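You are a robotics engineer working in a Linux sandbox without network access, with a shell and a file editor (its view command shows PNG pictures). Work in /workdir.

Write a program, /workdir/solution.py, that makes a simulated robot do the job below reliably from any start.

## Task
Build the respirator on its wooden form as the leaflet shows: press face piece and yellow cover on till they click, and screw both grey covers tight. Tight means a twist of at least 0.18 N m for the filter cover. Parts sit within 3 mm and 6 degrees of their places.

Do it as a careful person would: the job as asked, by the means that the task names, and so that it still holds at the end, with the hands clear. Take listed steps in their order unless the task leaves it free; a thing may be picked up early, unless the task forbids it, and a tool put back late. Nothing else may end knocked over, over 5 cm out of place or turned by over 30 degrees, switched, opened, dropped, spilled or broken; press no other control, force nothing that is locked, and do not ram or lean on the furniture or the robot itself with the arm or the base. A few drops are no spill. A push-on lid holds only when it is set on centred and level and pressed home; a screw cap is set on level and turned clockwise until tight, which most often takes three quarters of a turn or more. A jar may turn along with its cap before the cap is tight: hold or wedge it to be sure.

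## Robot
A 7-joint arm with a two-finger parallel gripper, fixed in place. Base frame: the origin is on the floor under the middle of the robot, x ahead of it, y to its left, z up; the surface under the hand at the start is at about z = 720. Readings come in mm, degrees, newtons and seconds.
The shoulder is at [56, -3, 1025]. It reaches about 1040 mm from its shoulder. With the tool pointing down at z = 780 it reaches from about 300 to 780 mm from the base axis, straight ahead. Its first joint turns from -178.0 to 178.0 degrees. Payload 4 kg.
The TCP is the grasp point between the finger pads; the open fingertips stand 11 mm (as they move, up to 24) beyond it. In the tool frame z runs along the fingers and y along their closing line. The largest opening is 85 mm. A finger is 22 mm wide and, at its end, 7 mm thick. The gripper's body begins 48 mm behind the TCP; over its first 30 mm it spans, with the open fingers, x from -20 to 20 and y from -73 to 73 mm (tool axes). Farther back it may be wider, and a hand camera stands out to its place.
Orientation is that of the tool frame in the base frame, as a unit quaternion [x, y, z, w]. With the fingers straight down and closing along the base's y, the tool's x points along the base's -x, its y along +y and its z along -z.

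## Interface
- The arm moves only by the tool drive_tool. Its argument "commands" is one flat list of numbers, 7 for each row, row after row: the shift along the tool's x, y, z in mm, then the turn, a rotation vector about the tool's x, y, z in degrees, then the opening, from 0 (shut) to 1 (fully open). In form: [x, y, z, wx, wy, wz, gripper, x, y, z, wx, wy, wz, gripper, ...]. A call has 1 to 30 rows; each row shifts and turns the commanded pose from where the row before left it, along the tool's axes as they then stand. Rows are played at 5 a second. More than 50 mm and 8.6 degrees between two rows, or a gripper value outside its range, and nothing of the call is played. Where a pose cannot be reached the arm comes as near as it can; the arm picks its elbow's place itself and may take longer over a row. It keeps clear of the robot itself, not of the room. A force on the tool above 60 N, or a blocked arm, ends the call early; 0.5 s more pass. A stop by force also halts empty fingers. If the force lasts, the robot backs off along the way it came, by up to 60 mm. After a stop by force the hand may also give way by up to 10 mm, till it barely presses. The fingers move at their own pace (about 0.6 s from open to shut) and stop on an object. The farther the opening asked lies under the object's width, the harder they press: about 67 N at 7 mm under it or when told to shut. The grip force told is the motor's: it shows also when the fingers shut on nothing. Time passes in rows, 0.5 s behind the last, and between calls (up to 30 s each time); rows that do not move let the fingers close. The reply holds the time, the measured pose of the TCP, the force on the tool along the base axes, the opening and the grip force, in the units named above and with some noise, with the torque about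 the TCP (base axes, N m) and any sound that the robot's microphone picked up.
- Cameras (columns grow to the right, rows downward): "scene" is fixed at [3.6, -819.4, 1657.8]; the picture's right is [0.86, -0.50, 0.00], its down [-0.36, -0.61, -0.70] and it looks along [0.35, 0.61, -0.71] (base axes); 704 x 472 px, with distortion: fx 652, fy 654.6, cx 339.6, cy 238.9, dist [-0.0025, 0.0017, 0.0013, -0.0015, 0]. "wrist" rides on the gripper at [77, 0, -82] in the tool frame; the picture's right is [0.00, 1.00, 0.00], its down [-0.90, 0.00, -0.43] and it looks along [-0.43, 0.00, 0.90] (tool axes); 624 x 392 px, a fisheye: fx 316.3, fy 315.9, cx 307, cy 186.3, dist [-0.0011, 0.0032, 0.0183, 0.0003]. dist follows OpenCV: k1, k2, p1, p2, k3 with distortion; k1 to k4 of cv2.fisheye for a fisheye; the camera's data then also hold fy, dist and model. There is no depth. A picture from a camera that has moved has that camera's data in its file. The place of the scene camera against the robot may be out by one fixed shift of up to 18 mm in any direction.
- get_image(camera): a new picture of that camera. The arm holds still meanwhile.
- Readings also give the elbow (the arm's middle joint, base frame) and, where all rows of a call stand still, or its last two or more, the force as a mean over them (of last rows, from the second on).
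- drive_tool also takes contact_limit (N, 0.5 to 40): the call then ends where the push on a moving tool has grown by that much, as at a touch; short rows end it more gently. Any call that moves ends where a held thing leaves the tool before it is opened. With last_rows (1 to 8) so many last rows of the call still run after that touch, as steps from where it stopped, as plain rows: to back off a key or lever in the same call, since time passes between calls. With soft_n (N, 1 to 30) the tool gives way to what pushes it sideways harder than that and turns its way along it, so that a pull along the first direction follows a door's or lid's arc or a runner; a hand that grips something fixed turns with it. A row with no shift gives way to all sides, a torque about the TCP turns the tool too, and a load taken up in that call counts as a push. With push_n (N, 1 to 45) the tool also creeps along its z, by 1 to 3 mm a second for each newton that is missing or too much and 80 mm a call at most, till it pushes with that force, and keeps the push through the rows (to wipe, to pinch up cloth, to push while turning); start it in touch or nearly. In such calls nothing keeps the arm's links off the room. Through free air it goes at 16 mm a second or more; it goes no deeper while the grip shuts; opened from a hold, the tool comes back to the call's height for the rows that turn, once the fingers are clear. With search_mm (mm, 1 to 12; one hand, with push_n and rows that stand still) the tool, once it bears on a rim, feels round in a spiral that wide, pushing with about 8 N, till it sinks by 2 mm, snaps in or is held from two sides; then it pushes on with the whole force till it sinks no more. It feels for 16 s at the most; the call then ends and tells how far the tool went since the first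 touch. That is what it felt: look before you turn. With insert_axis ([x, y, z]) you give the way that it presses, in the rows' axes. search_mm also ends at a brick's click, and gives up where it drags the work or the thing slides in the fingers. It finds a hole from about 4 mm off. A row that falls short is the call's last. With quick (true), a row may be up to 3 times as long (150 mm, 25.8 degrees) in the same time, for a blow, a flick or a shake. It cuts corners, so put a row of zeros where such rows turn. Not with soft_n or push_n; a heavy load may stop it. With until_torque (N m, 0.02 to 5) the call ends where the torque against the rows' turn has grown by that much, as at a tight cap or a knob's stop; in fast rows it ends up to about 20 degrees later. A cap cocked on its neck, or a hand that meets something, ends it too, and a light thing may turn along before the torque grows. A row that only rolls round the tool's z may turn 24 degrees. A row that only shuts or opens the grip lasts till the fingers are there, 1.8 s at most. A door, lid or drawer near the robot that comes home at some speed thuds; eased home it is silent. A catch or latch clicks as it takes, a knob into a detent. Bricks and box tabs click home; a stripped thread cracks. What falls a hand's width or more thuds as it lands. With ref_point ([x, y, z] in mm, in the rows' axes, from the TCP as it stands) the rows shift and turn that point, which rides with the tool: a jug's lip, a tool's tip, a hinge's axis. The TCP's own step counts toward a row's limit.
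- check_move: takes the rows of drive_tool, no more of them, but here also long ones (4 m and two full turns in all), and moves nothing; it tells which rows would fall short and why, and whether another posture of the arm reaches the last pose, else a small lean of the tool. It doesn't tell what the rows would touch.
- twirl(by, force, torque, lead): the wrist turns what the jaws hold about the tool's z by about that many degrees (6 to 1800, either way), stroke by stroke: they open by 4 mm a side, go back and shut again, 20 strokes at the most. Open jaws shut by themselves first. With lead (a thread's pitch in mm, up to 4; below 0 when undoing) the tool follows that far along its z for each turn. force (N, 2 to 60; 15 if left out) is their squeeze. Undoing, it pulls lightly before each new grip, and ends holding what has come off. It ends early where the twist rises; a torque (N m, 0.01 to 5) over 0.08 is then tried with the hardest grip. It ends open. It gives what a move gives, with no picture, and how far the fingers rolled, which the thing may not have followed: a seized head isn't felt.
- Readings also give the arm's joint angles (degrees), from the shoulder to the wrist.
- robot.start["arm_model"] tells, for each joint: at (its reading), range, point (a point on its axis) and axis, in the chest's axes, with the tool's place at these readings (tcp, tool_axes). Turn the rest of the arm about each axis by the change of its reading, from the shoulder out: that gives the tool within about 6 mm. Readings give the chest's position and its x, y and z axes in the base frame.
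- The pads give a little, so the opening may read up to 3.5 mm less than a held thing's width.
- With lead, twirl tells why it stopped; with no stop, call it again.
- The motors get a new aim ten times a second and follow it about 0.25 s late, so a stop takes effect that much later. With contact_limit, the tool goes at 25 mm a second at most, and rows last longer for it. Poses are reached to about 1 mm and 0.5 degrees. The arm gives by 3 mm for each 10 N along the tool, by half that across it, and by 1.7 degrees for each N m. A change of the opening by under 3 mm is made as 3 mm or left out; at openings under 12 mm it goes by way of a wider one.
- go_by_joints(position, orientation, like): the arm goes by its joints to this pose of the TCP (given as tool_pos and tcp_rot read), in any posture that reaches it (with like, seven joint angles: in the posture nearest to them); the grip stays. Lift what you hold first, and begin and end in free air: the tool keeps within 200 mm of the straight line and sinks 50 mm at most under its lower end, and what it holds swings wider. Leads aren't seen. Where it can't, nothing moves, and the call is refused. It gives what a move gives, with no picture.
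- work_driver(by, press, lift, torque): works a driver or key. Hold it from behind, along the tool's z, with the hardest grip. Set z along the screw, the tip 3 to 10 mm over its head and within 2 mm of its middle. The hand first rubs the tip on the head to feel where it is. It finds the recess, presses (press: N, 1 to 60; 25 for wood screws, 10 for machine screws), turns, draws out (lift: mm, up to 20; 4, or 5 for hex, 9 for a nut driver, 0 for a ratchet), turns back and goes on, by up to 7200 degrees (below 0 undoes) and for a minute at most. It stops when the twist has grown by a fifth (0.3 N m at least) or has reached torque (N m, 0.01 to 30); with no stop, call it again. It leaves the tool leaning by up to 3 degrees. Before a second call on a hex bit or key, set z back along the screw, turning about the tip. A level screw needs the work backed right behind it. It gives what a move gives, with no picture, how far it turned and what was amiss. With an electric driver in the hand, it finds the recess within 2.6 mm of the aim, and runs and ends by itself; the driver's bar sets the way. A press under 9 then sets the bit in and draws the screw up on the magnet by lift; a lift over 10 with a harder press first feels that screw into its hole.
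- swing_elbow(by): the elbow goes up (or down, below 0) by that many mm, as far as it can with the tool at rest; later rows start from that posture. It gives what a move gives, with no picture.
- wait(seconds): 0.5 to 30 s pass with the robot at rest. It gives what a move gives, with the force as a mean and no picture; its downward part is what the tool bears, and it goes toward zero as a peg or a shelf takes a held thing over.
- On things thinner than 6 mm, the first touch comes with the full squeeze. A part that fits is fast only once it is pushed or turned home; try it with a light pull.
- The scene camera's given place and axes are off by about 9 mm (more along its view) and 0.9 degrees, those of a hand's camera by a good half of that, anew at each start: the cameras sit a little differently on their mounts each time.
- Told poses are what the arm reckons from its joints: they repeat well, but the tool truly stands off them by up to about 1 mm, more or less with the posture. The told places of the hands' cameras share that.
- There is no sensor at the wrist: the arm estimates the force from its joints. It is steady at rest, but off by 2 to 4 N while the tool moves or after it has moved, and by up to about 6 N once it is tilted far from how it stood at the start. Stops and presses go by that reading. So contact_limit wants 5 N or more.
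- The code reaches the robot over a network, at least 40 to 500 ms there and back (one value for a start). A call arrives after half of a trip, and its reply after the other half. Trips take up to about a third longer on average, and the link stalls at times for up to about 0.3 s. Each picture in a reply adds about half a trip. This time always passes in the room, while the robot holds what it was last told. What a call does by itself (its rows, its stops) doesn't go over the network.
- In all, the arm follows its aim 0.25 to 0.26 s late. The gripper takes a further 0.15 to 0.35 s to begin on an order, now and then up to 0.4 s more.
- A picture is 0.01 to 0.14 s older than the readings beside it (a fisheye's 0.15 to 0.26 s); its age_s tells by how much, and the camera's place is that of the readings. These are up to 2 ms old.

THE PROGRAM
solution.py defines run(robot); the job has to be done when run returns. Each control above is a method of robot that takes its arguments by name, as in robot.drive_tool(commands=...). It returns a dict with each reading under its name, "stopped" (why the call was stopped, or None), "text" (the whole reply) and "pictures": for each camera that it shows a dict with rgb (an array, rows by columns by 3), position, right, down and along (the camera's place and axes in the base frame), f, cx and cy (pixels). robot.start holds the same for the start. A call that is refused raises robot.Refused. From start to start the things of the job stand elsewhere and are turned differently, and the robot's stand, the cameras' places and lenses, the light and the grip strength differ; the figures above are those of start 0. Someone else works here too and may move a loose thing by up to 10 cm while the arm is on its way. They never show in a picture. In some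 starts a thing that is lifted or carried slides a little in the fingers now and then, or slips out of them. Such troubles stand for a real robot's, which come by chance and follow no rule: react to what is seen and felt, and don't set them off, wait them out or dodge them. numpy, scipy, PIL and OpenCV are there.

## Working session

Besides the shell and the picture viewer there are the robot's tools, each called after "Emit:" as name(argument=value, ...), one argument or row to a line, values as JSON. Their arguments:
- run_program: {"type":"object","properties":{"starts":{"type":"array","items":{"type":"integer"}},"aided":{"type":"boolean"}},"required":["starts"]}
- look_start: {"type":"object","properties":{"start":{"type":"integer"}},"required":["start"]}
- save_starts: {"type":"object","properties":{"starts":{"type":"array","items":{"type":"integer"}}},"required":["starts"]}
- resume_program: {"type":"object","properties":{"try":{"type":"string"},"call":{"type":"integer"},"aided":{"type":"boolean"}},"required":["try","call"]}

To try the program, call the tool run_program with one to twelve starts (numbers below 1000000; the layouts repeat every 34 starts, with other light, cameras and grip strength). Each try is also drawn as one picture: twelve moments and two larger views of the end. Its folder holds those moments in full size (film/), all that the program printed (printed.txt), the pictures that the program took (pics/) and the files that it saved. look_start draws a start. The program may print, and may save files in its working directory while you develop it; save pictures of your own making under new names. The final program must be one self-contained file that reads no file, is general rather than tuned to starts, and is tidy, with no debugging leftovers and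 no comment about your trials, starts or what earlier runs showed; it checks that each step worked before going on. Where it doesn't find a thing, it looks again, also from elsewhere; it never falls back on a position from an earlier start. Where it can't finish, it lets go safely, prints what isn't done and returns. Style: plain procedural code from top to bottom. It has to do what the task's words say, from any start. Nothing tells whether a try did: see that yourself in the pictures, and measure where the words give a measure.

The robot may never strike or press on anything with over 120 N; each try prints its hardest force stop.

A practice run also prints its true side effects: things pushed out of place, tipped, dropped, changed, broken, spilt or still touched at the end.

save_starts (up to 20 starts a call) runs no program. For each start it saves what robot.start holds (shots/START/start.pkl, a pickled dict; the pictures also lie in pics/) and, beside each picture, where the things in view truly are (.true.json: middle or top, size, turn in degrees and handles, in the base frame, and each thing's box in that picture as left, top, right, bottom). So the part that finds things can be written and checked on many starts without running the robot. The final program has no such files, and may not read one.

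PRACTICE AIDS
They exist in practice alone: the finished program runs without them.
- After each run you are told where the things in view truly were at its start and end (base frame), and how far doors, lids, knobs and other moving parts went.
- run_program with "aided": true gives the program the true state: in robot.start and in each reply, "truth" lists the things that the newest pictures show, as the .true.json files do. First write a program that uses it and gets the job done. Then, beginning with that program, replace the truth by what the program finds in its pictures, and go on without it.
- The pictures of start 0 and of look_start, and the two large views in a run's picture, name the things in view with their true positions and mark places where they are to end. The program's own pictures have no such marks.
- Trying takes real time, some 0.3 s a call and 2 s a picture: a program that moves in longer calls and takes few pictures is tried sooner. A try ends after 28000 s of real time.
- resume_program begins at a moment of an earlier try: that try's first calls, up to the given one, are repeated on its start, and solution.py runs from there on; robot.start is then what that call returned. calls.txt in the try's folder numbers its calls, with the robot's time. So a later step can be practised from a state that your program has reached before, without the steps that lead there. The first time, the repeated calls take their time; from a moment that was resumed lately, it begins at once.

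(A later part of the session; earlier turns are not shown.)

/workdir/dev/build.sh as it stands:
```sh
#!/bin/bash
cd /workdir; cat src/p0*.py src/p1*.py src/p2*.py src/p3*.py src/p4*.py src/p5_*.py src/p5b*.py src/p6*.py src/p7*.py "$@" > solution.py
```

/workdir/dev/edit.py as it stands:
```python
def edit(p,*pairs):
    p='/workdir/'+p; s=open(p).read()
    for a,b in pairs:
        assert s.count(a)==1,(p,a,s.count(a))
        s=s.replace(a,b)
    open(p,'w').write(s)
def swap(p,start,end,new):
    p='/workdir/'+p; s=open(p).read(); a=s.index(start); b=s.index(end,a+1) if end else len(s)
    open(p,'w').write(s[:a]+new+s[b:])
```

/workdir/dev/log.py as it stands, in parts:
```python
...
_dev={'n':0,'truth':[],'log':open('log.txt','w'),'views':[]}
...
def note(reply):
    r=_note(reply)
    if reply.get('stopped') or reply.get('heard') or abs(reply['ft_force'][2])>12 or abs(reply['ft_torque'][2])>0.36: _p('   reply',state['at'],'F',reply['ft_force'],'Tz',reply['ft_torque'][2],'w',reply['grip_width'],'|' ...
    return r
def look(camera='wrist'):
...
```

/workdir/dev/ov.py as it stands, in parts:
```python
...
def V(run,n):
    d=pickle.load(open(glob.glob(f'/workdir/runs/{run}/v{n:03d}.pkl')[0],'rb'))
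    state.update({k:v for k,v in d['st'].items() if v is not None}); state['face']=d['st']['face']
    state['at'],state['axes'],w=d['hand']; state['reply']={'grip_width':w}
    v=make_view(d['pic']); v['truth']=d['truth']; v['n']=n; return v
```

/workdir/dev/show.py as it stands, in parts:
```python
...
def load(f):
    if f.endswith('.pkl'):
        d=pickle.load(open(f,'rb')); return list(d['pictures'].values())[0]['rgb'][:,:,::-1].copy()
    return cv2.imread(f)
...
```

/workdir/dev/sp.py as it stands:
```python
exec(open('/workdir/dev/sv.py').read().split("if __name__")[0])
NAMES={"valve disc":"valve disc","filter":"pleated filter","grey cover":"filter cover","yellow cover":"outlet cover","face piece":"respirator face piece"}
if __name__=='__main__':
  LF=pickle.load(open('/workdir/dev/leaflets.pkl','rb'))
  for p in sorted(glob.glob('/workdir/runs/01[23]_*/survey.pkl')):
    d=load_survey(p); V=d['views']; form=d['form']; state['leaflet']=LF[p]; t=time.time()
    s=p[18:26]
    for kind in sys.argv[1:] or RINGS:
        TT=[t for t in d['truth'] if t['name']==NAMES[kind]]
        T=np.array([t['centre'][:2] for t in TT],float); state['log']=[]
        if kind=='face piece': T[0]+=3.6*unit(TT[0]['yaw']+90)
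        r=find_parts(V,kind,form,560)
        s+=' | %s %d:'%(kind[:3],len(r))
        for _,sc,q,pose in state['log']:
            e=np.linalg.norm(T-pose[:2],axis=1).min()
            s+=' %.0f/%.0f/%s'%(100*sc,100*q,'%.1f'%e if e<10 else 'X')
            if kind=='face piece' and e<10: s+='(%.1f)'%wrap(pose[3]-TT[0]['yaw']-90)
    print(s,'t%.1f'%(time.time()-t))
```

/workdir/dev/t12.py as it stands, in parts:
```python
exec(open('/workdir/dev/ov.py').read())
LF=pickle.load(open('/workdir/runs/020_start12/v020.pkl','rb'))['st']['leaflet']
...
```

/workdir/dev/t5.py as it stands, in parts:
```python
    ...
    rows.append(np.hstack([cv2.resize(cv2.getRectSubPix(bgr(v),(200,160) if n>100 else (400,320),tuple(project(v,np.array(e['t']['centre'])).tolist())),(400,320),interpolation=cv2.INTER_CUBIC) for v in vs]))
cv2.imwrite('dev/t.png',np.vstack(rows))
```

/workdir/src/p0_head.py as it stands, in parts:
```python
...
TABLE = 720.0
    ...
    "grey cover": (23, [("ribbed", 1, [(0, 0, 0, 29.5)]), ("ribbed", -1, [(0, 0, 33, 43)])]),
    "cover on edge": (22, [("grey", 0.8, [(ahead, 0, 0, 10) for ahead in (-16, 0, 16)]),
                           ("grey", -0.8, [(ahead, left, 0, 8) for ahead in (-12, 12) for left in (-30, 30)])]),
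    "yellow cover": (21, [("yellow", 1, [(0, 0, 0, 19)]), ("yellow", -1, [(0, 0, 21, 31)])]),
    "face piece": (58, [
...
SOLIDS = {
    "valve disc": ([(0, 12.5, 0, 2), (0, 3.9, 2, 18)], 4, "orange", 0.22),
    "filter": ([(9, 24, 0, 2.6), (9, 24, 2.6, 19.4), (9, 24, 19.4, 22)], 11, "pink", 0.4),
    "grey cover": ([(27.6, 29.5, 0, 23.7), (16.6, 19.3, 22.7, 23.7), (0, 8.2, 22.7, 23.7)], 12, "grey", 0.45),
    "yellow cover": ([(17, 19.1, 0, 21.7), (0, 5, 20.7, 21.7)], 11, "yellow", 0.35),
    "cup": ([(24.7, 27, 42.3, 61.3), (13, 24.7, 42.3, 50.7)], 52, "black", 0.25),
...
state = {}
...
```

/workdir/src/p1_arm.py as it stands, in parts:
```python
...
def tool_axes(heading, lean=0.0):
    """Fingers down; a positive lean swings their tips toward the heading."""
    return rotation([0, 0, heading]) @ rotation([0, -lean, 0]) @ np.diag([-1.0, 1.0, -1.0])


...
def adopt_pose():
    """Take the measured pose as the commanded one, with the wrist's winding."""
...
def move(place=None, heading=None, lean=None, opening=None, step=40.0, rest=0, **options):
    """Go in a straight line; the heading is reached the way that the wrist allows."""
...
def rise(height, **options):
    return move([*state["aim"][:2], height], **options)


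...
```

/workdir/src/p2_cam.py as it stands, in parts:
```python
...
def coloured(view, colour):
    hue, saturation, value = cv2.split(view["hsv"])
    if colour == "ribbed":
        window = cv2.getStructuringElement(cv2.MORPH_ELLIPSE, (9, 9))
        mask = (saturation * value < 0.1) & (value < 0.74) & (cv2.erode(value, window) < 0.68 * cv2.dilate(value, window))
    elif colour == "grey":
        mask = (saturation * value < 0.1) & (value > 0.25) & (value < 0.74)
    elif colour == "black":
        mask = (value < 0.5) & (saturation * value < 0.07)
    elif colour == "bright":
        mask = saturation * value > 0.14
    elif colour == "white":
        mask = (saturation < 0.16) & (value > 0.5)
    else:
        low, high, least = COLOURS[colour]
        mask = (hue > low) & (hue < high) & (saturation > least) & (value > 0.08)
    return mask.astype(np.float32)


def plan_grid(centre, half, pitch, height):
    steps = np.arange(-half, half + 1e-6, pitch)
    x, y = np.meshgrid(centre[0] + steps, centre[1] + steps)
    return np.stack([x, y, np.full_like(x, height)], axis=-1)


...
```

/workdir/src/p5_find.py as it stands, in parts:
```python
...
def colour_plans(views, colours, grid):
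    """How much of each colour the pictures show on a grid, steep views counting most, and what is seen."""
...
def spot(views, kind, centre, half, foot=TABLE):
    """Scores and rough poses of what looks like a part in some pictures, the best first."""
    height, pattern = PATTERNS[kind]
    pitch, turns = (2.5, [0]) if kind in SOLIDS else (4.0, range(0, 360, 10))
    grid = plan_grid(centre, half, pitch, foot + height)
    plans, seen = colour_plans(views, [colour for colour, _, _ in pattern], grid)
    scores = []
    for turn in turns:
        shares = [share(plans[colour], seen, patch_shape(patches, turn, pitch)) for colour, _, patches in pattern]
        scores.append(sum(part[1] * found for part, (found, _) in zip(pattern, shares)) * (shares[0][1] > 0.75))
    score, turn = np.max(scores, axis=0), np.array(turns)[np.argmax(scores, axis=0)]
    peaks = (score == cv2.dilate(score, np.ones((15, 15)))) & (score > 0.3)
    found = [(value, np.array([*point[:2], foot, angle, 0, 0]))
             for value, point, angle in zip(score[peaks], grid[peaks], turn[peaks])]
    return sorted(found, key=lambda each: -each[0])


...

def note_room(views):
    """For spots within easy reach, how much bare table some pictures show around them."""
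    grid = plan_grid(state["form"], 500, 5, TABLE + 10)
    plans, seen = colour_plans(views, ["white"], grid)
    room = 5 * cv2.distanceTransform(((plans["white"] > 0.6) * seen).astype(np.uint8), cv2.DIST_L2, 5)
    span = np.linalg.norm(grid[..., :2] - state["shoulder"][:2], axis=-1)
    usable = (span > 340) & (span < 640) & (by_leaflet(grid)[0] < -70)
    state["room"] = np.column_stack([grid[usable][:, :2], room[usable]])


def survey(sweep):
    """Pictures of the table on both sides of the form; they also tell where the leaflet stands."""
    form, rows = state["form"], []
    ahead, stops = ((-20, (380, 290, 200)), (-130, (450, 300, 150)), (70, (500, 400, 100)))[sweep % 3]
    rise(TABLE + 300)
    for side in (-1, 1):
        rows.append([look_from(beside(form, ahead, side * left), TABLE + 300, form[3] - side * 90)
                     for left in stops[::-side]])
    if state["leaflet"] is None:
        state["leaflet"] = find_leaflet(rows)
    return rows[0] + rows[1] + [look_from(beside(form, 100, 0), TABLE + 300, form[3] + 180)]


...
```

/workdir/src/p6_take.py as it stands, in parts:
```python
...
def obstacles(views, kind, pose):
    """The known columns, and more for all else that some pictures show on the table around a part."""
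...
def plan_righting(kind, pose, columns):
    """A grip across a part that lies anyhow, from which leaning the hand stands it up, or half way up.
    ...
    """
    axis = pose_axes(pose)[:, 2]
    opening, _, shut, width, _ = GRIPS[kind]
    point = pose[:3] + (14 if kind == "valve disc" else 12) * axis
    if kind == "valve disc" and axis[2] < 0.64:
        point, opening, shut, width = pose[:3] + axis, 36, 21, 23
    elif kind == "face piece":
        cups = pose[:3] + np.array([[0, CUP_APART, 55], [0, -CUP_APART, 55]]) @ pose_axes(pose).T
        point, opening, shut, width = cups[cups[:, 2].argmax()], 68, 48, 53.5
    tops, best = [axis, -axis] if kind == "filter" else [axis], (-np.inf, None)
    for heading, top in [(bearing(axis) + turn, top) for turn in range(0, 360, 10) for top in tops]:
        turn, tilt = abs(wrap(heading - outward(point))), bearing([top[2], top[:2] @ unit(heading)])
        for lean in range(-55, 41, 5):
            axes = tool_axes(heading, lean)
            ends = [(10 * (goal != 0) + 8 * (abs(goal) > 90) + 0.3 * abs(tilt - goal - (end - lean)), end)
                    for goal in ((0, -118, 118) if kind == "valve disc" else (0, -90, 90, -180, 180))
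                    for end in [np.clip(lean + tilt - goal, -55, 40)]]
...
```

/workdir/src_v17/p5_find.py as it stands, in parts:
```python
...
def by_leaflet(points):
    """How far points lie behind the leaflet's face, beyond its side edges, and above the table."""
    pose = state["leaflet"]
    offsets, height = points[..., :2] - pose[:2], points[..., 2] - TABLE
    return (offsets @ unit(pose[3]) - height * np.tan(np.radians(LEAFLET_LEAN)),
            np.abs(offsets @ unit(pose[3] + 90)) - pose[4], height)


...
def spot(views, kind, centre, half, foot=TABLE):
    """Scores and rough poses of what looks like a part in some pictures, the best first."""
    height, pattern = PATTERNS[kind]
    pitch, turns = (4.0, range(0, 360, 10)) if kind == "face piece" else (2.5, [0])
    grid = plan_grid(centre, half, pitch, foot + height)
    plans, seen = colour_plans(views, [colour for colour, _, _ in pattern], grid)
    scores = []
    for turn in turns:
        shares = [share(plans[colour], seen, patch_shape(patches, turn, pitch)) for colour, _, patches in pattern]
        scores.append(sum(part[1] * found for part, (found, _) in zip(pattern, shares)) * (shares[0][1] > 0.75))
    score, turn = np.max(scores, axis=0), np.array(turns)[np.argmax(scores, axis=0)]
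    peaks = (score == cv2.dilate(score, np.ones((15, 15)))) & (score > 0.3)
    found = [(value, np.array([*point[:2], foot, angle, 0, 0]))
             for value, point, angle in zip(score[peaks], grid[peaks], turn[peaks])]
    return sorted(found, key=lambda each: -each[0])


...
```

Emit:
run_program(
  starts=[11,12,16,17],
  aided=true,
)

```text
start 11: the program ran to its end; ended at 532 s after 309 calls; force stops 0; side effects: none; picture: runs/024_start11/film.png
truly, at the start (base frame, mm): valve disc middle [593.0, 228.0, 729.0], turned -54.0 degrees; valve disc middle [647.0, -130.0, 729.0], turned -171.0 degrees; valve disc middle [655.0, 55.0, 729.0], turned 162.0 degrees; pleated filter middle [643.0, -350.0, 731.0], turned -139.0 degrees; pleated filter middle [324.0, -243.0, 731.0], turned -25.0 degrees; respirator face piece middle [407.0, 105.0, 751.0], turned -91.0 degrees; filter cover middle [483.0, -273.0, 732.0], turned 48.0 degrees; filter cover middle [342.0, -347.0, 732.0], turned 173.0 degrees; outlet cover middle [322.0, -29.0, 731.0], turned -26.0 degrees
truly, at the end (base frame, mm): valve disc middle [593.0, 228.0, 729.0], turned -54.0 degrees; valve disc middle [647.0, -130.0, 729.0], turned -171.0 degrees; valve disc middle [655.0, 55.0, 729.0], turned 162.0 degrees; pleated filter middle [643.0, -350.0, 731.0], turned -139.0 degrees; pleated filter middle [324.0, -243.0, 731.0], turned -25.0 degrees; respirator face piece middle [459.0, 42.0, 751.0], turned -83.0 degrees; filter cover middle [483.0, -273.0, 732.0], turned 48.0 degrees; filter cover middle [342.0, -347.0, 732.0], turned 173.0 degrees; outlet cover middle [322.0, -29.0, 731.0], turned -26.0 degrees; respirator leaflet middle [812.0, -22.0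, 853.0], turned -87.0 degrees
Beginning again with the face piece: dropped on purpose.
While setting the face piece up: the fingers did not shut on the face piece.
While setting the face piece up: the fingers did not shut on the face piece.
While setting the face piece up: the fingers did not shut on the face piece.
While setting the face piece up: the fingers did not shut on the face piece.
While setting the face piece up: the fingers did not shut on the face piece.
While setting the face piece up: the held thing left the tool.
While setting the face piece up: the fingers did not shut on the face piece.
While setting the face piece up: the fingers did not shut on the face piece.
While setting the face piece up: the fingers did not shut on the face piece.
While setting the face piece up: the fingers did not shut on the face piece.
Stopped: a fallen face piece could not be set up again. Not put on: face piece, valve disc, valve disc, valve disc, filter, filter, grey cover, grey cover, yellow cover.
mount [-0.7  5.8  3.  -0.5 -0.5 -0.2] form [ 509.9 -100.1   -0. ]

start 12: the program ran to its end; ended at 617 s after 308 calls; force stops 0; side effects: none; picture: runs/024_start12/film.png
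truly, at the start (base frame, mm): valve disc middle [377.0, 488.0, 729.0], turned 146.0 degrees; valve disc middle [517.0, 461.0, 729.0], turned -44.0 degrees; valve disc middle [276.0, 282.0, 729.0], turned 93.0 degrees; pleated filter middle [418.0, 97.0, 731.0], turned -134.0 degrees; pleated filter middle [579.0, 291.0, 731.0], turned -46.0 degrees; respirator face piece middle [248.0, 460.0, 751.0], turned -42.0 degrees; filter cover middle [663.0, 192.0, 732.0], turned -8.0 degrees; filter cover middle [351.0, 210.0, 732.0], turned 69.0 degrees; outlet cover middle [474.0, 176.0, 731.0], turned -179.0 degrees
truly, at the end (base frame, mm): valve disc middle [377.0, 488.0, 729.0], turned 146.0 degrees; valve disc middle [517.0, 461.0, 729.0], turned -44.0 degrees; valve disc middle [276.0, 282.0, 729.0], turned 93.0 degrees; pleated filter middle [418.0, 97.0, 731.0], turned -134.0 degrees; pleated filter middle [579.0, 291.0, 731.0], turned -46.0 degrees; respirator face piece middle [387.0, 404.0, 777.0], turned -43.0 degrees; filter cover middle [663.0, 192.0, 732.0], turned -8.0 degrees; filter cover middle [351.0, 210.0, 732.0], turned 69.0 degrees; outlet cover middle [474.0, 176.0, 731.0], turned -179.0 degrees; respirator leaflet middle [679.0, 520.0, 853.0], turned -38.0 degrees
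Beginning again with the face piece: dropped on purpose.
While setting the face piece up: the fingers did not shut on the face piece.
While setting the face piece up: the fingers did not shut on the face piece.
While setting the face piece up: the fingers did not shut on the face piece.
While setting the face piece up: the fingers did not shut on the face piece.
While setting the face piece up: the fingers did not shut on the face piece.
While setting the face piece up: the fingers did not shut on the face piece.
While setting the face piece up: the fingers did not shut on the face piece.
While setting the face piece up: the fingers did not shut on the face piece.
While setting the face piece up: the fingers did not shut on the face piece.
While setting the face piece up: the fingers did not shut on the face piece.
Stopped: a fallen face piece could not be set up again. Not put on: face piece, valve disc, valve disc, valve disc, filter, filter, grey cover, grey cover, yellow cover.
mount [ 1.9 -0.3 13.9  0.1  0.2  0.2] form [431.9 360.7  45. ]

start 16: the program ran to its end; ended at 504 s after 308 calls; force stops 0; side effects: none; picture: runs/024_start16/film.png
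truly, at the start (base frame, mm): valve disc middle [427.0, -36.0, 729.0], turned 166.0 degrees; valve disc middle [644.0, -188.0, 729.0], turned -37.0 degrees; valve disc middle [519.0, -301.0, 729.0], turned -39.0 degrees; pleated filter middle [361.0, -192.0, 731.0], turned 141.0 degrees; pleated filter middle [406.0, -424.0, 731.0], turned -116.0 degrees; respirator face piece middle [470.0, 116.0, 751.0], turned 60.0 degrees; filter cover middle [610.0, -290.0, 732.0], turned 115.0 degrees; filter cover middle [335.0, -293.0, 732.0], turned -119.0 degrees; outlet cover middle [435.0, -339.0, 731.0], turned 53.0 degrees; glove pack middle [460.0, -530.0, 739.0], turned -1.0 degrees
truly, at the end (base frame, mm): valve disc middle [427.0, -36.0, 729.0], turned 166.0 degrees; valve disc middle [644.0, -188.0, 729.0], turned -37.0 degrees; valve disc middle [519.0, -301.0, 729.0], turned -39.0 degrees; pleated filter middle [361.0, -192.0, 731.0], turned 141.0 degrees; pleated filter middle [406.0, -424.0, 731.0], turned -116.0 degrees; respirator face piece middle [505.0, -87.0, 777.0], turned -89.0 degrees; filter cover middle [610.0, -290.0, 732.0], turned 115.0 degrees; filter cover middle [335.0, -293.0, 732.0], turned -119.0 degrees; outlet cover middle [435.0, -339.0, 731.0], turned 53.0 degrees; respirator leaflet middle [799.0, -70.0, 853.0], turned -91.0 degrees
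Beginning again with the face piece: dropped on purpose.
While setting the face piece up: the fingers did not shut on the face piece.
While setting the face piece up: the fingers did not shut on the face piece.
While setting the face piece up: the fingers did not shut on the face piece.
While setting the face piece up: the fingers did not shut on the face piece.
While setting the face piece up: the fingers did not shut on the face piece.
While setting the face piece up: the fingers did not shut on the face piece.
While setting the face piece up: the fingers did not shut on the face piece.
While setting the face piece up: the fingers did not shut on the face piece.
While setting the face piece up: the fingers did not shut on the face piece.
While setting the face piece up: the fingers did not shut on the face piece.
Stopped: a fallen face piece could not be set up again. Not put on: face piece, valve disc, valve disc, valve disc, filter, filter, grey cover, grey cover, yellow cover.
mount [-2.  -2.8 -4.3 -0.9 -0.4 -0.2] form [ 510.  -149.9    0. ]

start 17: the program ran to its end; ended at 1325 s after 661 calls; force stops 0; side effects: none; picture: runs/024_start17/film.png
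truly, at the start (base frame, mm): valve disc middle [427.0, 228.0, 729.0], turned 76.0 degrees; valve disc middle [401.0, 577.0, 729.0], turned -7.0 degrees; valve disc middle [416.0, 309.0, 729.0], turned 174.0 degrees; pleated filter middle [622.0, 177.0, 731.0], turned -133.0 degrees; pleated filter middle [579.0, 112.0, 731.0], turned 74.0 degrees; respirator face piece middle [286.0, 495.0, 751.0], turned 16.0 degrees; filter cover middle [527.0, 544.0, 732.0], turned 165.0 degrees; filter cover middle [729.0, 216.0, 732.0], turned -107.0 degrees; outlet cover middle [493.0, 128.0, 731.0], turned 152.0 degrees; glove pack middle [806.0, 57.0, 739.0], turned 44.0 degrees; thermometer box middle [877.0, -14.0, 740.0], turned 46.0 degrees
truly, at the end (base frame, mm): 
Beginning again with the face piece: dropped on purpose.
While setting the face piece up: the fingers did not shut on the face piece.
While setting the face piece up: the fingers did not shut on the face piece.
While setting the face piece up: the fingers did not shut on the face piece.
While setting the face piece up: the fingers did not shut on the face piece.
While setting the face piece up: the fingers did not shut on the face piece.
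While setting the face piece up: the fingers did not shut on the face piece.
Beginning again with the grey cover: dropped on purpose.
While setting the grey cover up: the fingers did not shut on the grey cover.
While setting the grey cover up: the fingers did not shut on the grey cover.
Stopped: row 1 steps farther than a row can; nothing moved. Not put on: grey cover, grey cover, yellow cover.
mount [ 7.  -3.2 -4.2 -0.6 -0.1 -0.1] form [572.  360.9  45. ]
```

```bash
cd /workdir; dev/L runs/024_start16/log.txt 230 | sed -n 4,14p; dev/L runs/024_start11/log.txt 230 | sed -n 4,32p;  dev/L runs/024_start17/log.txt 230 | tail -32
```

```text
 74.8 DROPPED face piece f 0.7
 104.1 EXAMINE face piece 18 guess [503.6 -76.5 712. ] got (([506.3, -84.9, 777.5]), 'tilt 27') truth ([503.0, -85.0, 776.0], 27)
 104.1 plan_righting [face piece,[507.3 -98.7 749.7 2.6 -26.5 -1.9],arr] -> [[ 506.8 -107.5 831.5],94.13,-25,1.61,68,48,53.50]
 118.3 grip [face piece,[507.3 -98.7 749.7 2.6 -26.5 -1.9],[ 506.8 -107.5 831.5],94.13,48,53.50] RAISES Setback('the fingers did not shut on the face piece')
 146.3 EXAMINE face piece 24 guess [502.7 -79.9 724. ] got (([506.3, -85.5, 777.7]), 'tilt 27') truth ([503.0, -85.0, 776.0], 27)
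 146.3 plan_righting [face piece,[507.1 -99.6 750.1 2.3 -27. -1.6],arr] -> [[ 506.8 -107.8 832. ],93.29,-25,2.07,68,48,53.50]
 160.2 grip [face piece,[507.1 -99.6 750.1 2.3 -27. -1.6],[ 506.8 -107.8 832. ],93.29,48,53.50] RAISES Setback('the fingers did not shut on the face piece')
 188.4 EXAMINE face piece 30 guess [502.7 -79.9 724. ] got (([506.4, -85.7, 777.3]), 'tilt 27') truth ([503.0, -86.0, 777.0], 27)
 188.4 plan_righting [face piece,[507.1 -99.7 749.7 1.9 -27. -1.4],arr] -> [[ 506.7 -108. 831.5],92.96,-25,2.00,68,48,53.50]
 202.3 grip [face piece,[507.1 -99.7 749.7 1.9 -27. -1.4],[ 506.7 -108. 831.5],92.96,48,53.50] RAISES Setback('the fingers did not shut on the face piece')
 230.6 EXAMINE face piece 36 guess [503.1 -80.5 724. ] got (([506.8, -85.7, 777.6]), 'tilt 27') truth ([504.0, -86.0, 777.0], 27)
 70.3 DROPPED face piece f 0.1
 99.2 EXAMINE face piece 18 guess [455.2 44.5 712. ] got (([458.9, 42.9, 751.7]), 'tilt 0') truth ([456.0, 43.0, 751.0], 0)
 99.2 plan_righting [face piece,[458.9 42.8 720.7 8.5 -0.1 -0. ],arr] -> [[465.5 -0.6 790. ],177.63,0,0.01,68,48,53.50]
 114.8 grip [face piece,[458.9 42.8 720.7 8.5 -0.1 -0. ],[465.5 -0.6 790. ],177.63,48,53.50] RAISES Setback('the fingers did not shut on the face piece')
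 144.3 EXAMINE face piece 24 guess [457. 43.3 712. ] got (([459.4, 42.6, 751.7]), 'tilt 0') truth ([457.0, 42.0, 751.0], 0)
 144.3 plan_righting [face piece,[459.5 42.6 720.7 8.1 -0. -0.1],arr] -> [[465.6 -1. 789.9],181.42,0,0.07,68,48,53.50]
 160.0 grip [face piece,[459.5 42.6 720.7 8.1 -0. -0.1],[465.6 -1. 789.9],181.42,48,53.50] RAISES Setback('the fingers did not shut on the face piece')
 190.3 EXAMINE face piece 30 guess [457.6 42.9 712. ] got (([459.7, 42.2, 751.6]), 'tilt 0') truth ([457.0, 42.0, 751.0], 0)
 190.3 plan_righting [face piece,[459.7 42.3 720.6 7.8 0.1 -0.1],arr] -> [[453.7 85.8 789.9],194.61,0,0.09,68,48,53.50]
 206.6 grip [face piece,[459.7 42.3 720.6 7.8 0.1 -0.1],[453.7 85.8 789.9],194.61,48,53.50] RAISES Setback('the fingers did not shut on the face piece')
 236.2 EXAMINE face piece 36 guess [457.9 42.2 712. ] got (([459.8, 42.4, 751.8]), 'tilt 0') truth ([457.0, 42.0, 751.0], 0)
 236.2 plan_righting [face piece,[459.9 42.5 720.8 7.8 0.1 -0.2],arr] -> [[453.8 86. 790.1],-162.07,0,0.19,68,48,53.50]
 252.1 grip [face piece,[459.9 42.5 720.8 7.8 0.1 -0.2],[453.8 86. 790.1],-162.07,48,53.50] RAISES Setback('the fingers did not shut on the face piece')
 281.8 EXAMINE face piece 42 guess [458.5 42.4 712. ] got (([459.4, 42.6, 751.8]), 'tilt 0') truth ([457.0, 42.0, 751.0], 0)
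 281.8 plan_righting [face piece,[459.5 42.6 720.8 7.9 -0. -0.1],arr] -> [[465.5 -0.9 790.1],179.72,0,0.11,68,48,53.50]
 297.2 grip [face piece,[459.5 42.6 720.8 7.9 -0. -0.1],[465.5 -0.9 790.1],179.72,48,53.50] RAISES Setback('the fingers did not shut on the face piece')
 327.6 EXAMINE face piece 48 guess [457.9 43.4 712. ] got (([459.9, 42.7, 751.8]), 'tilt 0') truth ([457.0, 43.0, 751.0], 0)
 327.6 plan_righting [face piece,[460. 42.8 720.8 8. 0.1 -0.1],arr] -> [[453.7 86.2 790.1],194.58,0,0.17,68,48,53.50]
 344.8 reply [453.9 86.4 798.7] F [-1.7, 1.0, -3.3] Tz -0.05 w 49.9 | in row 1: the held thing left the tool | None []
 344.8 set_down [0.17] RAISES Setback('the held thing left the tool')
 374.4 EXAMINE face piece 54 guess [457.7 46.7 712. ] got (([461.8, 45. , 752. ]), 'tilt 0') truth ([459.0, 45.0, 751.0], 0)
 374.4 plan_righting [face piece,[461.9 45. 721. 7.5 0. -0.2],arr] -> [[456. 88.6 790.2],-168.11,0,0.18,68,48,53.50]
 390.4 grip [face piece,[461.9 45. 721. 7.5 0. -0.2],[456. 88.6 790.2],-168.11,48,53.50] RAISES Setback('the fingers did not shut on the face piece')
 419.8 EXAMINE face piece 60 guess [460.3 44.6 712. ] got (([461.6, 44.9, 751.6]), 'tilt 0') truth ([459.0, 45.0, 751.0], 0)
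 419.8 plan_righting [face piece,[461.7 44.9 720.6 7.5 0. -0.2],arr] -> [[455.8 88.5 789.8],-165.48,0,0.16,68,48,53.50]
 436.6 grip [face piece,[461.7 44.9 720.6 7.5 0. -0.2],[455.8 88.5 789.8],-165.48,48,53.50] RAISES Setback('the fingers did not shut on the face piece')
 466.0 EXAMINE face piece 66 guess [460. 44.1 712. ] got (([461.8, 44.2, 751.7]), 'tilt 0') truth ([459.0, 44.0, 751.0], 0)
 466.0 plan_righting [face piece,[461.9 44.2 720.7 7.4 -0. -0.2],arr] -> [[467.3 0.6 790. ],183.32,0,0.22,68,48,53.50]
 481.1 grip [face piece,[461.9 44.2 720.7 7.4 -0. -0.2],[467.3 0.6 790. ],183.32,48,53.50] RAISES Setback('the fingers did not shut on the face piece')
 747.1 lower [filter,1] -> True
 755.4 inspect [filter,1] -> [[604.1 331.7 783.8 45.3 0.3 1.1],True]
 755.4 placed truth [605.0, 332.0, 794.0] 0 [783.0, 805.0]
 787.6 set_down [-6.21] -> [442.1 506.4 720. 43.4 0. 0. ]
 805.0 DROPPED grey cover f 0.8
 838.5 EXAMINE grey cover 100 guess [425.7 149.3 738. ] got None truth None
 857.9 EXAMINE grey cover 103 guess [712.7 239.8 748. ] got None truth ([729.0, 216.0, 732.0], 0)
 877.0 EXAMINE grey cover 106 guess [561.7 345.3 738. ] got None truth None
 896.6 EXAMINE grey cover 109 guess [285.7 297.3 738. ] got (([269.3, 300.1, 723.2]), 'tilt 99') truth None
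 896.6 plan_righting [grey cover,[276.4 308.3 724.8 0. 75. -64.2],arr] -> [[273.6 305. 743.6],-130.60,20,28.71,76,0,59.30]
 917.4 grip [grey cover,[276.4 308.3 724.8 0. 75. -64.2],[273.6 305. 743.6],-130.60,0,59.30] RAISES Setback('the fingers did not shut on the grey cover')
 953.3 EXAMINE grey cover 115 guess [481.9 482.6 724. ] got (([490.9, 489.6, 733. ]), 'tilt 180') truth ([491.0, 489.0, 732.0], 180)
 953.3 plan_righting [grey cover,[490.9 489.6 744. 0. 0. 180. ],arr] -> [[490.9 489.6 744.9],230.00,0,0.00,76,0,59.30]
 988.1 set_down [0.00] -> [ 396.5 506.4 720. -120.3 0. 0. ]
1022.6 EXAMINE grey cover 121 guess [320.1 253.9 738. ] got (([314.8, 239.6, 771.2]), 'tilt 101') truth None
1022.6 plan_righting [grey cover,[322.5 247.2 773.4 0. 71.3 -72.1],arr] -> [[313.3 238.1 783.9],-135.32,-5,6.35,76,0,59.30]
1042.0 grip [grey cover,[322.5 247.2 773.4 0. 71.3 -72.1],[313.3 238.1 783.9],-135.32,0,59.30] RAISES Setback('the fingers did not shut on the grey cover')
1076.5 EXAMINE grey cover 127 guess [391.2 480.7 736. ] got None truth None
1095.9 EXAMINE grey cover 130 guess [569.7 362.2 738. ] got None truth None
1114.7 EXAMINE grey cover 133 guess [349.7 182.2 738. ] got None truth None
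1133.6 EXAMINE grey cover 136 guess [561.2 408.2 724. ] got None truth None
1180.2 reply [152.3 687.6 842.7] F [11.5, -2.9, 1.6] Tz -0.59 w 85.1 | | None []
1185.0 reply [116.7 649.1 846.8] F [12.4, -1.1, 5.8] Tz -0.56 w 84.7 | | None []
1185.0 EXAMINE grey cover 146 guess [140. 660.9 738. ] got None truth None
1191.6 reply [116.7 649. 846.8] F [12.5, -1.2, 5.7] Tz -0.56 w 84.7 | | None []
1211.2 EXAMINE grey cover 149 guess [ 812. -227.1 738. ] got None truth None
1232.8 EXAMINE grey cover 152 guess [356. 580.9 738. ] got None truth None
1250.0 EXAMINE grey cover 155 guess [256. 628.9 738. ] got None truth None
1305.8 EXAMINE grey cover 165 guess [224. 740.9 738. ] got None truth None
1319.5 reply [ 12. 510.8 850.6] F [1.4, 2.5, 1.8] Tz -0.04 w 85.1 | in row 11: the arm was blocked (hand on something outside) | None []
1319.5 recover [grey cover] RAISES Refused('row 1 steps farther than a row can; nothing moved')
1319.5 build [grey cover,0] RAISES Refused('row 1 steps farther than a row can; nothing moved')
```

```bash
cd /workdir; cat > dev/t10.py <<'E'
exec(open('/workdir/dev/ov.py').read())
ims=[]
for n in map(int,sys.argv[2].split(',')):
    v=V(sys.argv[1],n); print(n,v['hand'][0],[(t['name'],t['centre'],t['tilt']) for t in v['truth'] if 'filter cover' in t['name']])
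    im=(np.clip(v['rgb'],0,1)**0.7*255).astype(np.uint8)[:,:,::-1].copy(); im=cv2.resize(im,(468,294),interpolation=cv2.INTER_AREA); cv2.putText(im,str(n),(4,16),0,0.6,(0,0,255),2); ims.append(im)
while len(ims)%3: ims.append(0*ims[0])
cv2.imwrite('dev/t.png',np.vstack([np.hstack(ims[i:i+3]) for i in range(0,len(ims),3)]))
E
python dev/t10.py 024_start17 118,119,120,127,128,129,146,147,148; grep -E "^ *(98[0-9]|10[0-2][0-9])\." runs/024_start17/log.txt | cut -c1-500
```

```text
118 [381.3 516.6 999.6] []
119 [ 385.9  492.6 1000. ] []
120 [ 409.9  497.4 1000.1] []
127 [361.8 483.7 844.5] []
128 [408.3 505.6 844.9] []
129 [404.3 454.  844.3] []
146 [162.2 643.1 843.5] []
147 [152.3 687.6 842.7] []
148 [116.7 649.1 846.8] []
 984.8    reply [395.7 506.7 744.9] F [0.7, -0.6, 3.7] Tz 0.22 w 58.7 | in row 15: the force on the tool changed by as much as was asked | None []
 988.1 set_down [0.00] -> [ 396.5 506.4 720. -120.3 0. 0. ]
1008.2 suspects [[{},{},{}],grey cover,[396.1 505.9 779.8],260] -> [[320.1 253.9 738. 150. 0. 0. ],[208.1 757.9 738. 50. 0. 0. ],[148.1 701.9 738. 40. 0. 0. ],[638.6 300.9 796. 0. 0. 0. ],[156.1 417.9 738. 100. 0. 0. ],[576.1 333.9 738. 30. 0. 0. ],[164.1 489.9 738. 120. 0. 0. ]]
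1022.6 how_it_lies [[{},{},{}],grey cover,[320.1 253.9 738. 150. 0. 0. ]] -> [[322.5 247.2 773.4 0. 71.3 -72.1],1.12]
1022.6 EXAMINE grey cover 121 guess [320.1 253.9 738. ] got (array([314.8, 239.6, 771.2]), 'tilt 101') truth None
1022.6 plan_righting [grey cover,[322.5 247.2 773.4 0. 71.3 -72.1],arr] -> [[313.3 238.1 783.9],-135.32,-5,6.35,76,0,59.30]
```

View /workdir/dev/t.png

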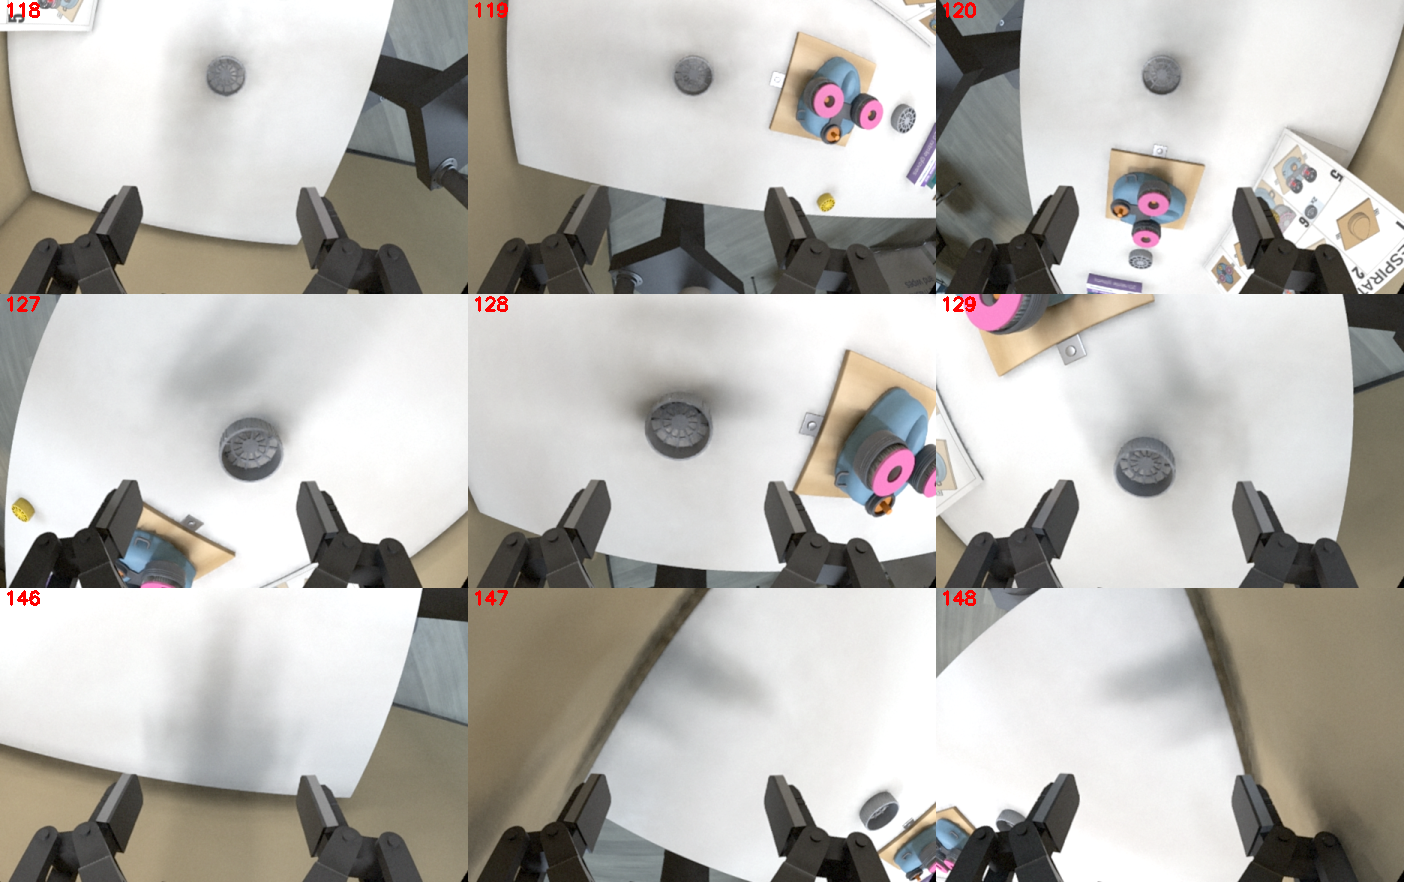

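View /workdir/runs/024_start17/film.png

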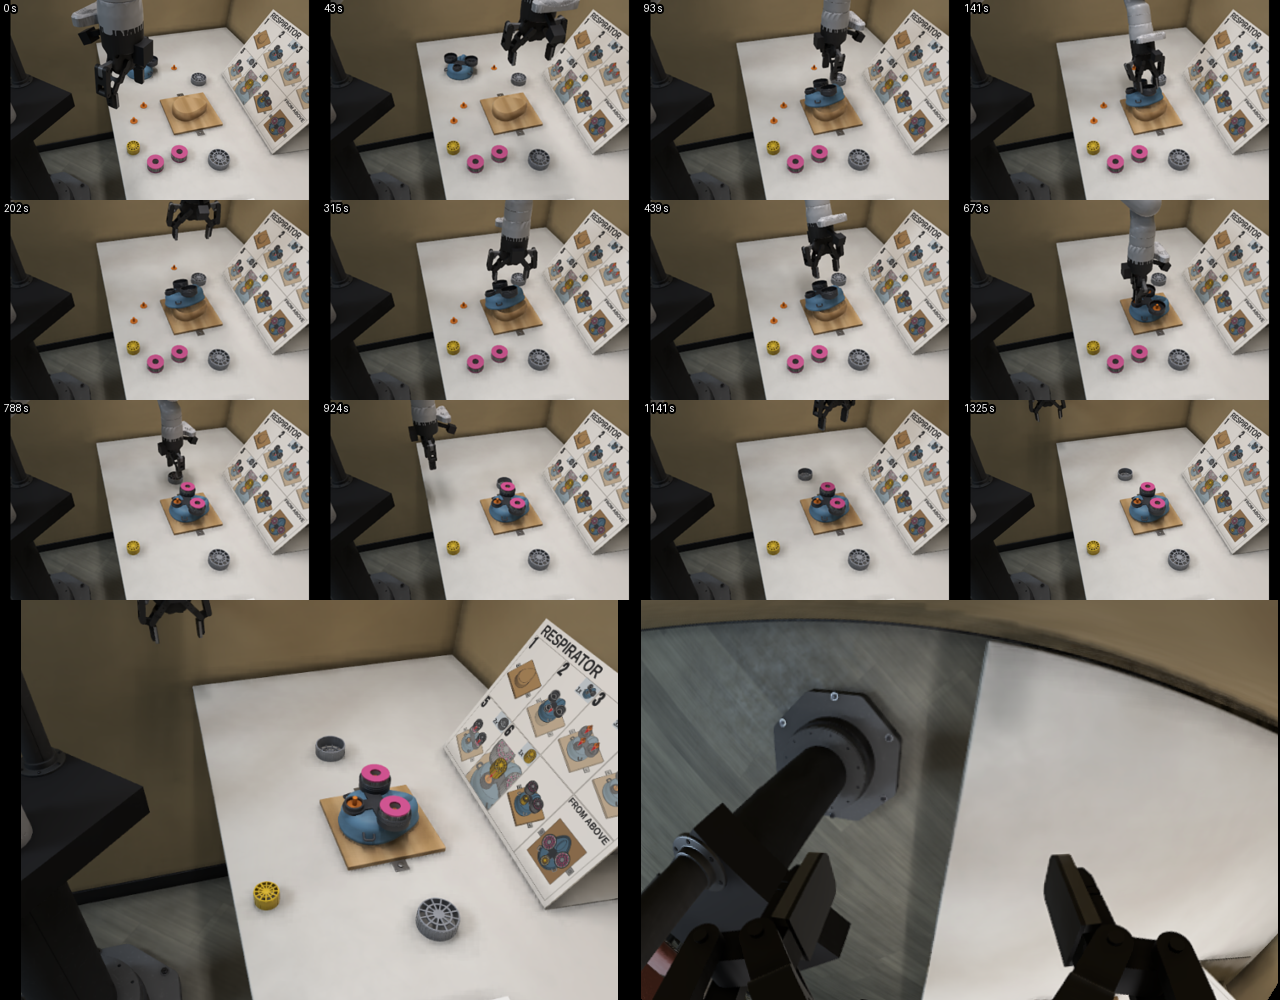

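```bash
cd /workdir; grep -E " (99|10[0-4])\." runs/024_start16/calls.txt | tail -4; cat > dev/res.py <<'E'

def run(robot):
    state.clear()
    state.update(robot=robot, heard=[],opening=85)
    state.update({k:v for k,v in pickle.load(open('/workdir/runs/024_start16/v020.pkl','rb'))['st'].items() if v is not None})
    note(robot.start); adopt_pose()
    pose=np.array([507.3,-98.7,749.7,2.6,-26.5,-1.9])
    place, heading, lean, end, opening, shut, width = plan_righting('face piece', pose, obstacles([], 'face piece', pose))
    down=tool_axes(heading,lean)[:,2]
    move(place-70*down,heading,lean,opening=68); move(place,step=4,contact_limit=9); print(state['at']-place)
    look()
    for s in (52,48,44,0):
        r=move(opening=s,rest=4); print(s,r['grip_width'],r['finger_force'],r['ft_force'])
    look()
    for i in range(4):
        r=rise(state['aim'][2]+10,step=5); print(r['grip_width'],r['finger_force'],r['ft_force'],r['stopped']); look(); print([(t['centre'],t['tilt']) for t in _dev['truth'] if 'face' in t['name']])
E
dev/build.sh dev/log.py dev/res.py
```

```text
59 100.2 s drive_tool
60 100.2 s get_image
61 104.1 s drive_tool
62 104.1 s get_image
```

Emit:
resume_program(
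  try="024_start16",
  call=62,
  aided=true,
)

```text
start 16: the program ran to its end; ended at 123 s after 16 calls; force stops 0; side effects: rp face is still touched; picture: runs/025_start16/film.png
truly, at the start (base frame, mm): valve disc middle [427.0, -36.0, 729.0], turned 166.0 degrees; valve disc middle [644.0, -188.0, 729.0], turned -37.0 degrees; valve disc middle [519.0, -301.0, 729.0], turned -39.0 degrees; pleated filter middle [361.0, -192.0, 731.0], turned 141.0 degrees; pleated filter middle [406.0, -424.0, 731.0], turned -116.0 degrees; respirator face piece middle [470.0, 116.0, 751.0], turned 60.0 degrees; filter cover middle [610.0, -290.0, 732.0], turned 115.0 degrees; filter cover middle [335.0, -293.0, 732.0], turned -119.0 degrees; outlet cover middle [435.0, -339.0, 731.0], turned 53.0 degrees; glove pack middle [460.0, -530.0, 739.0], turned -1.0 degrees
truly, at the end (base frame, mm): valve disc middle [427.0, -36.0, 729.0], turned 166.0 degrees; valve disc middle [644.0, -188.0, 729.0], turned -37.0 degrees; valve disc middle [519.0, -301.0, 729.0], turned -39.0 degrees; pleated filter middle [361.0, -192.0, 731.0], turned 141.0 degrees; pleated filter middle [406.0, -424.0, 731.0], turned -116.0 degrees; respirator face piece middle [503.0, -84.0, 816.0], turned -88.0 degrees; filter cover middle [610.0, -290.0, 732.0], turned 115.0 degrees; filter cover middle [335.0, -293.0, 732.0], turned -119.0 degrees; outlet cover middle [435.0, -339.0, 731.0], turned 53.0 degrees; respirator leaflet middle [799.0, -70.0, 853.0], turned -91.0 degrees; glove pack middle [460.0, -530.0, 739.0], turned -1.0 degrees
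[ 0.4  0.5 -1.2]
52 52.5 1.4 [-0.8, -0.7, 2.4]
48 48.3 4.7 [-1.2, -0.7, 2.4]
44 45.6 9.2 [-1.3, -0.4, 2.8]
0 45.1 59.8 [-1.4, 0.0, 4.0]
44.7 60.0 [-0.1, -1.4, -0.6] None
[([503.0, -85.0, 787.0], 28)]
45.1 60.1 [-0.2, -0.9, 1.3] None
[([503.0, -85.0, 797.0], 28)]
45.1 60.0 [-1.1, 0.2, -0.7] None
[([503.0, -85.0, 807.0], 28)]
45.1 60.3 [-0.3, 0.3, 0.6] None
[([503.0, -84.0, 816.0], 28)]
```

```bash
cd /workdir; python - <<'E'
import sys; sys.path.insert(0,'dev')
from edit import *
edit('src/p6_take.py',("68, 48, 53.5","68, 0, 45"))
# plain grey lump
edit('src/p0_head.py',('''    "cover on edge": (22, [("grey", 0.8, [(ahead, 0, 0, 10) for ahead in (-16, 0, 16)]),
                           ("grey", -0.8, [(ahead, left, 0, 8) for ahead in (-12, 12) for left in (-30, 30)])]),
''','''    "grey lump": (23, [("dull", 0.9, [(0, 0, 0, 12)]), ("dull", -0.9, [(0, 0, 37, 47)])]),
'''))
edit('src/p2_cam.py',('''    elif colour == "grey":
        mask = (saturation * value < 0.1) & (value > 0.25) & (value < 0.74)
''','''    elif colour == "grey":
        mask = (saturation * value < 0.1) & (value > 0.25) & (value < 0.74)
    elif colour == "dull":
        mask = (saturation * value < 0.08) & (value > 0.15) & (value < 0.6)
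'''))
edit('src/p5_find.py',('(2.5, [0]) if kind in SOLIDS else (4.0, range(0, 360, 10))','(4.0, range(0, 360, 10)) if kind == "face piece" else (2.5, [0])'))
swap('src/p5_find.py','def note_room','def survey','''def note_room(views):
    """How far the table reaches, and for spots within easy reach, how much of it is bare around them."""
    grid = plan_grid(state["form"], 650, 5, TABLE + 10)
    plans, seen = colour_plans(views, ["white"], grid)
    room = 5 * cv2.distanceTransform(((plans["white"] > 0.6) * seen).astype(np.uint8), cv2.DIST_L2, 5)
    labels = cv2.connectedComponents((room > 20).astype(np.uint8))[1]
    top = by_form(grid[labels == np.bincount(labels[labels > 0]).argmax()])
    state["table"] = np.array([np.minimum(state["table"][0], top.min(axis=0) - 20),
                               np.maximum(state["table"][1], top.max(axis=0) + 20)])
    span = np.linalg.norm(grid[..., :2] - state["shoulder"][:2], axis=-1)
    usable = (span > 340) & (span < 640) & (by_leaflet(grid)[0] < -70) & (from_sides(grid) > 170)
    state["room"] = np.column_stack([grid[usable][:, :2], room[usable]])


''')
E
grep -n "off_leaflet\|by_leaflet\|\"leaflet\"\]" src/*.py | cut -c1-170
```

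```text
src/p4_survey.py:3:def by_leaflet(points):
src/p4_survey.py:5:    pose = state["leaflet"]
src/p4_survey.py:11:def off_leaflet(place):
src/p4_survey.py:13:    if state["leaflet"] is None:
src/p4_survey.py:15:    return place - max(by_leaflet(place + 80 * UP)[0] + 135, 0) * np.array([*unit(state["leaflet"][3]), 0])
src/p4_survey.py:21:    target = off_leaflet(np.array([*(place - (axes @ CAMERA_AT)[:2]), height]))
src/p5_find.py:6:    depth, eye_depth = by_leaflet(points)[0], by_leaflet(eye)[0]
src/p5_find.py:7:    _, aside, height = by_leaflet(points + (depth / (depth - eye_depth + 1e-9))[..., None] * (eye - points))
src/p5_find.py:79:    usable = (span > 340) & (span < 640) & (by_leaflet(grid)[0] < -70) & (from_sides(grid) > 170)
src/p5_find.py:91:    if state["leaflet"] is None:
src/p5_find.py:92:        state["leaflet"] = find_leaflet(rows)
src/p5_find.py:100:        if state["leaflet"] is not None:
src/p5b_lie.py:90:            depth, aside, _ = by_leaflet(pose[:3])
src/p6_take.py:19:    depth, aside, height = by_leaflet(points)
src/p6_take.py:86:            if np.linalg.norm(off_leaflet(point) - point) > 3:
src/p6_take.py:87:                check_free(move(off_leaflet(point), *attitude, **options))
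src/p6_take.py:229:            travel(off_leaflet(state["aim"]), state["heading"], 0)
src/p6_take.py:303:    travel(off_leaflet(above), heading, np.clip(lean, -25, 0), opening=opening)
src/p6_take.py:316:    move(off_leaflet(place), lean=0)
```

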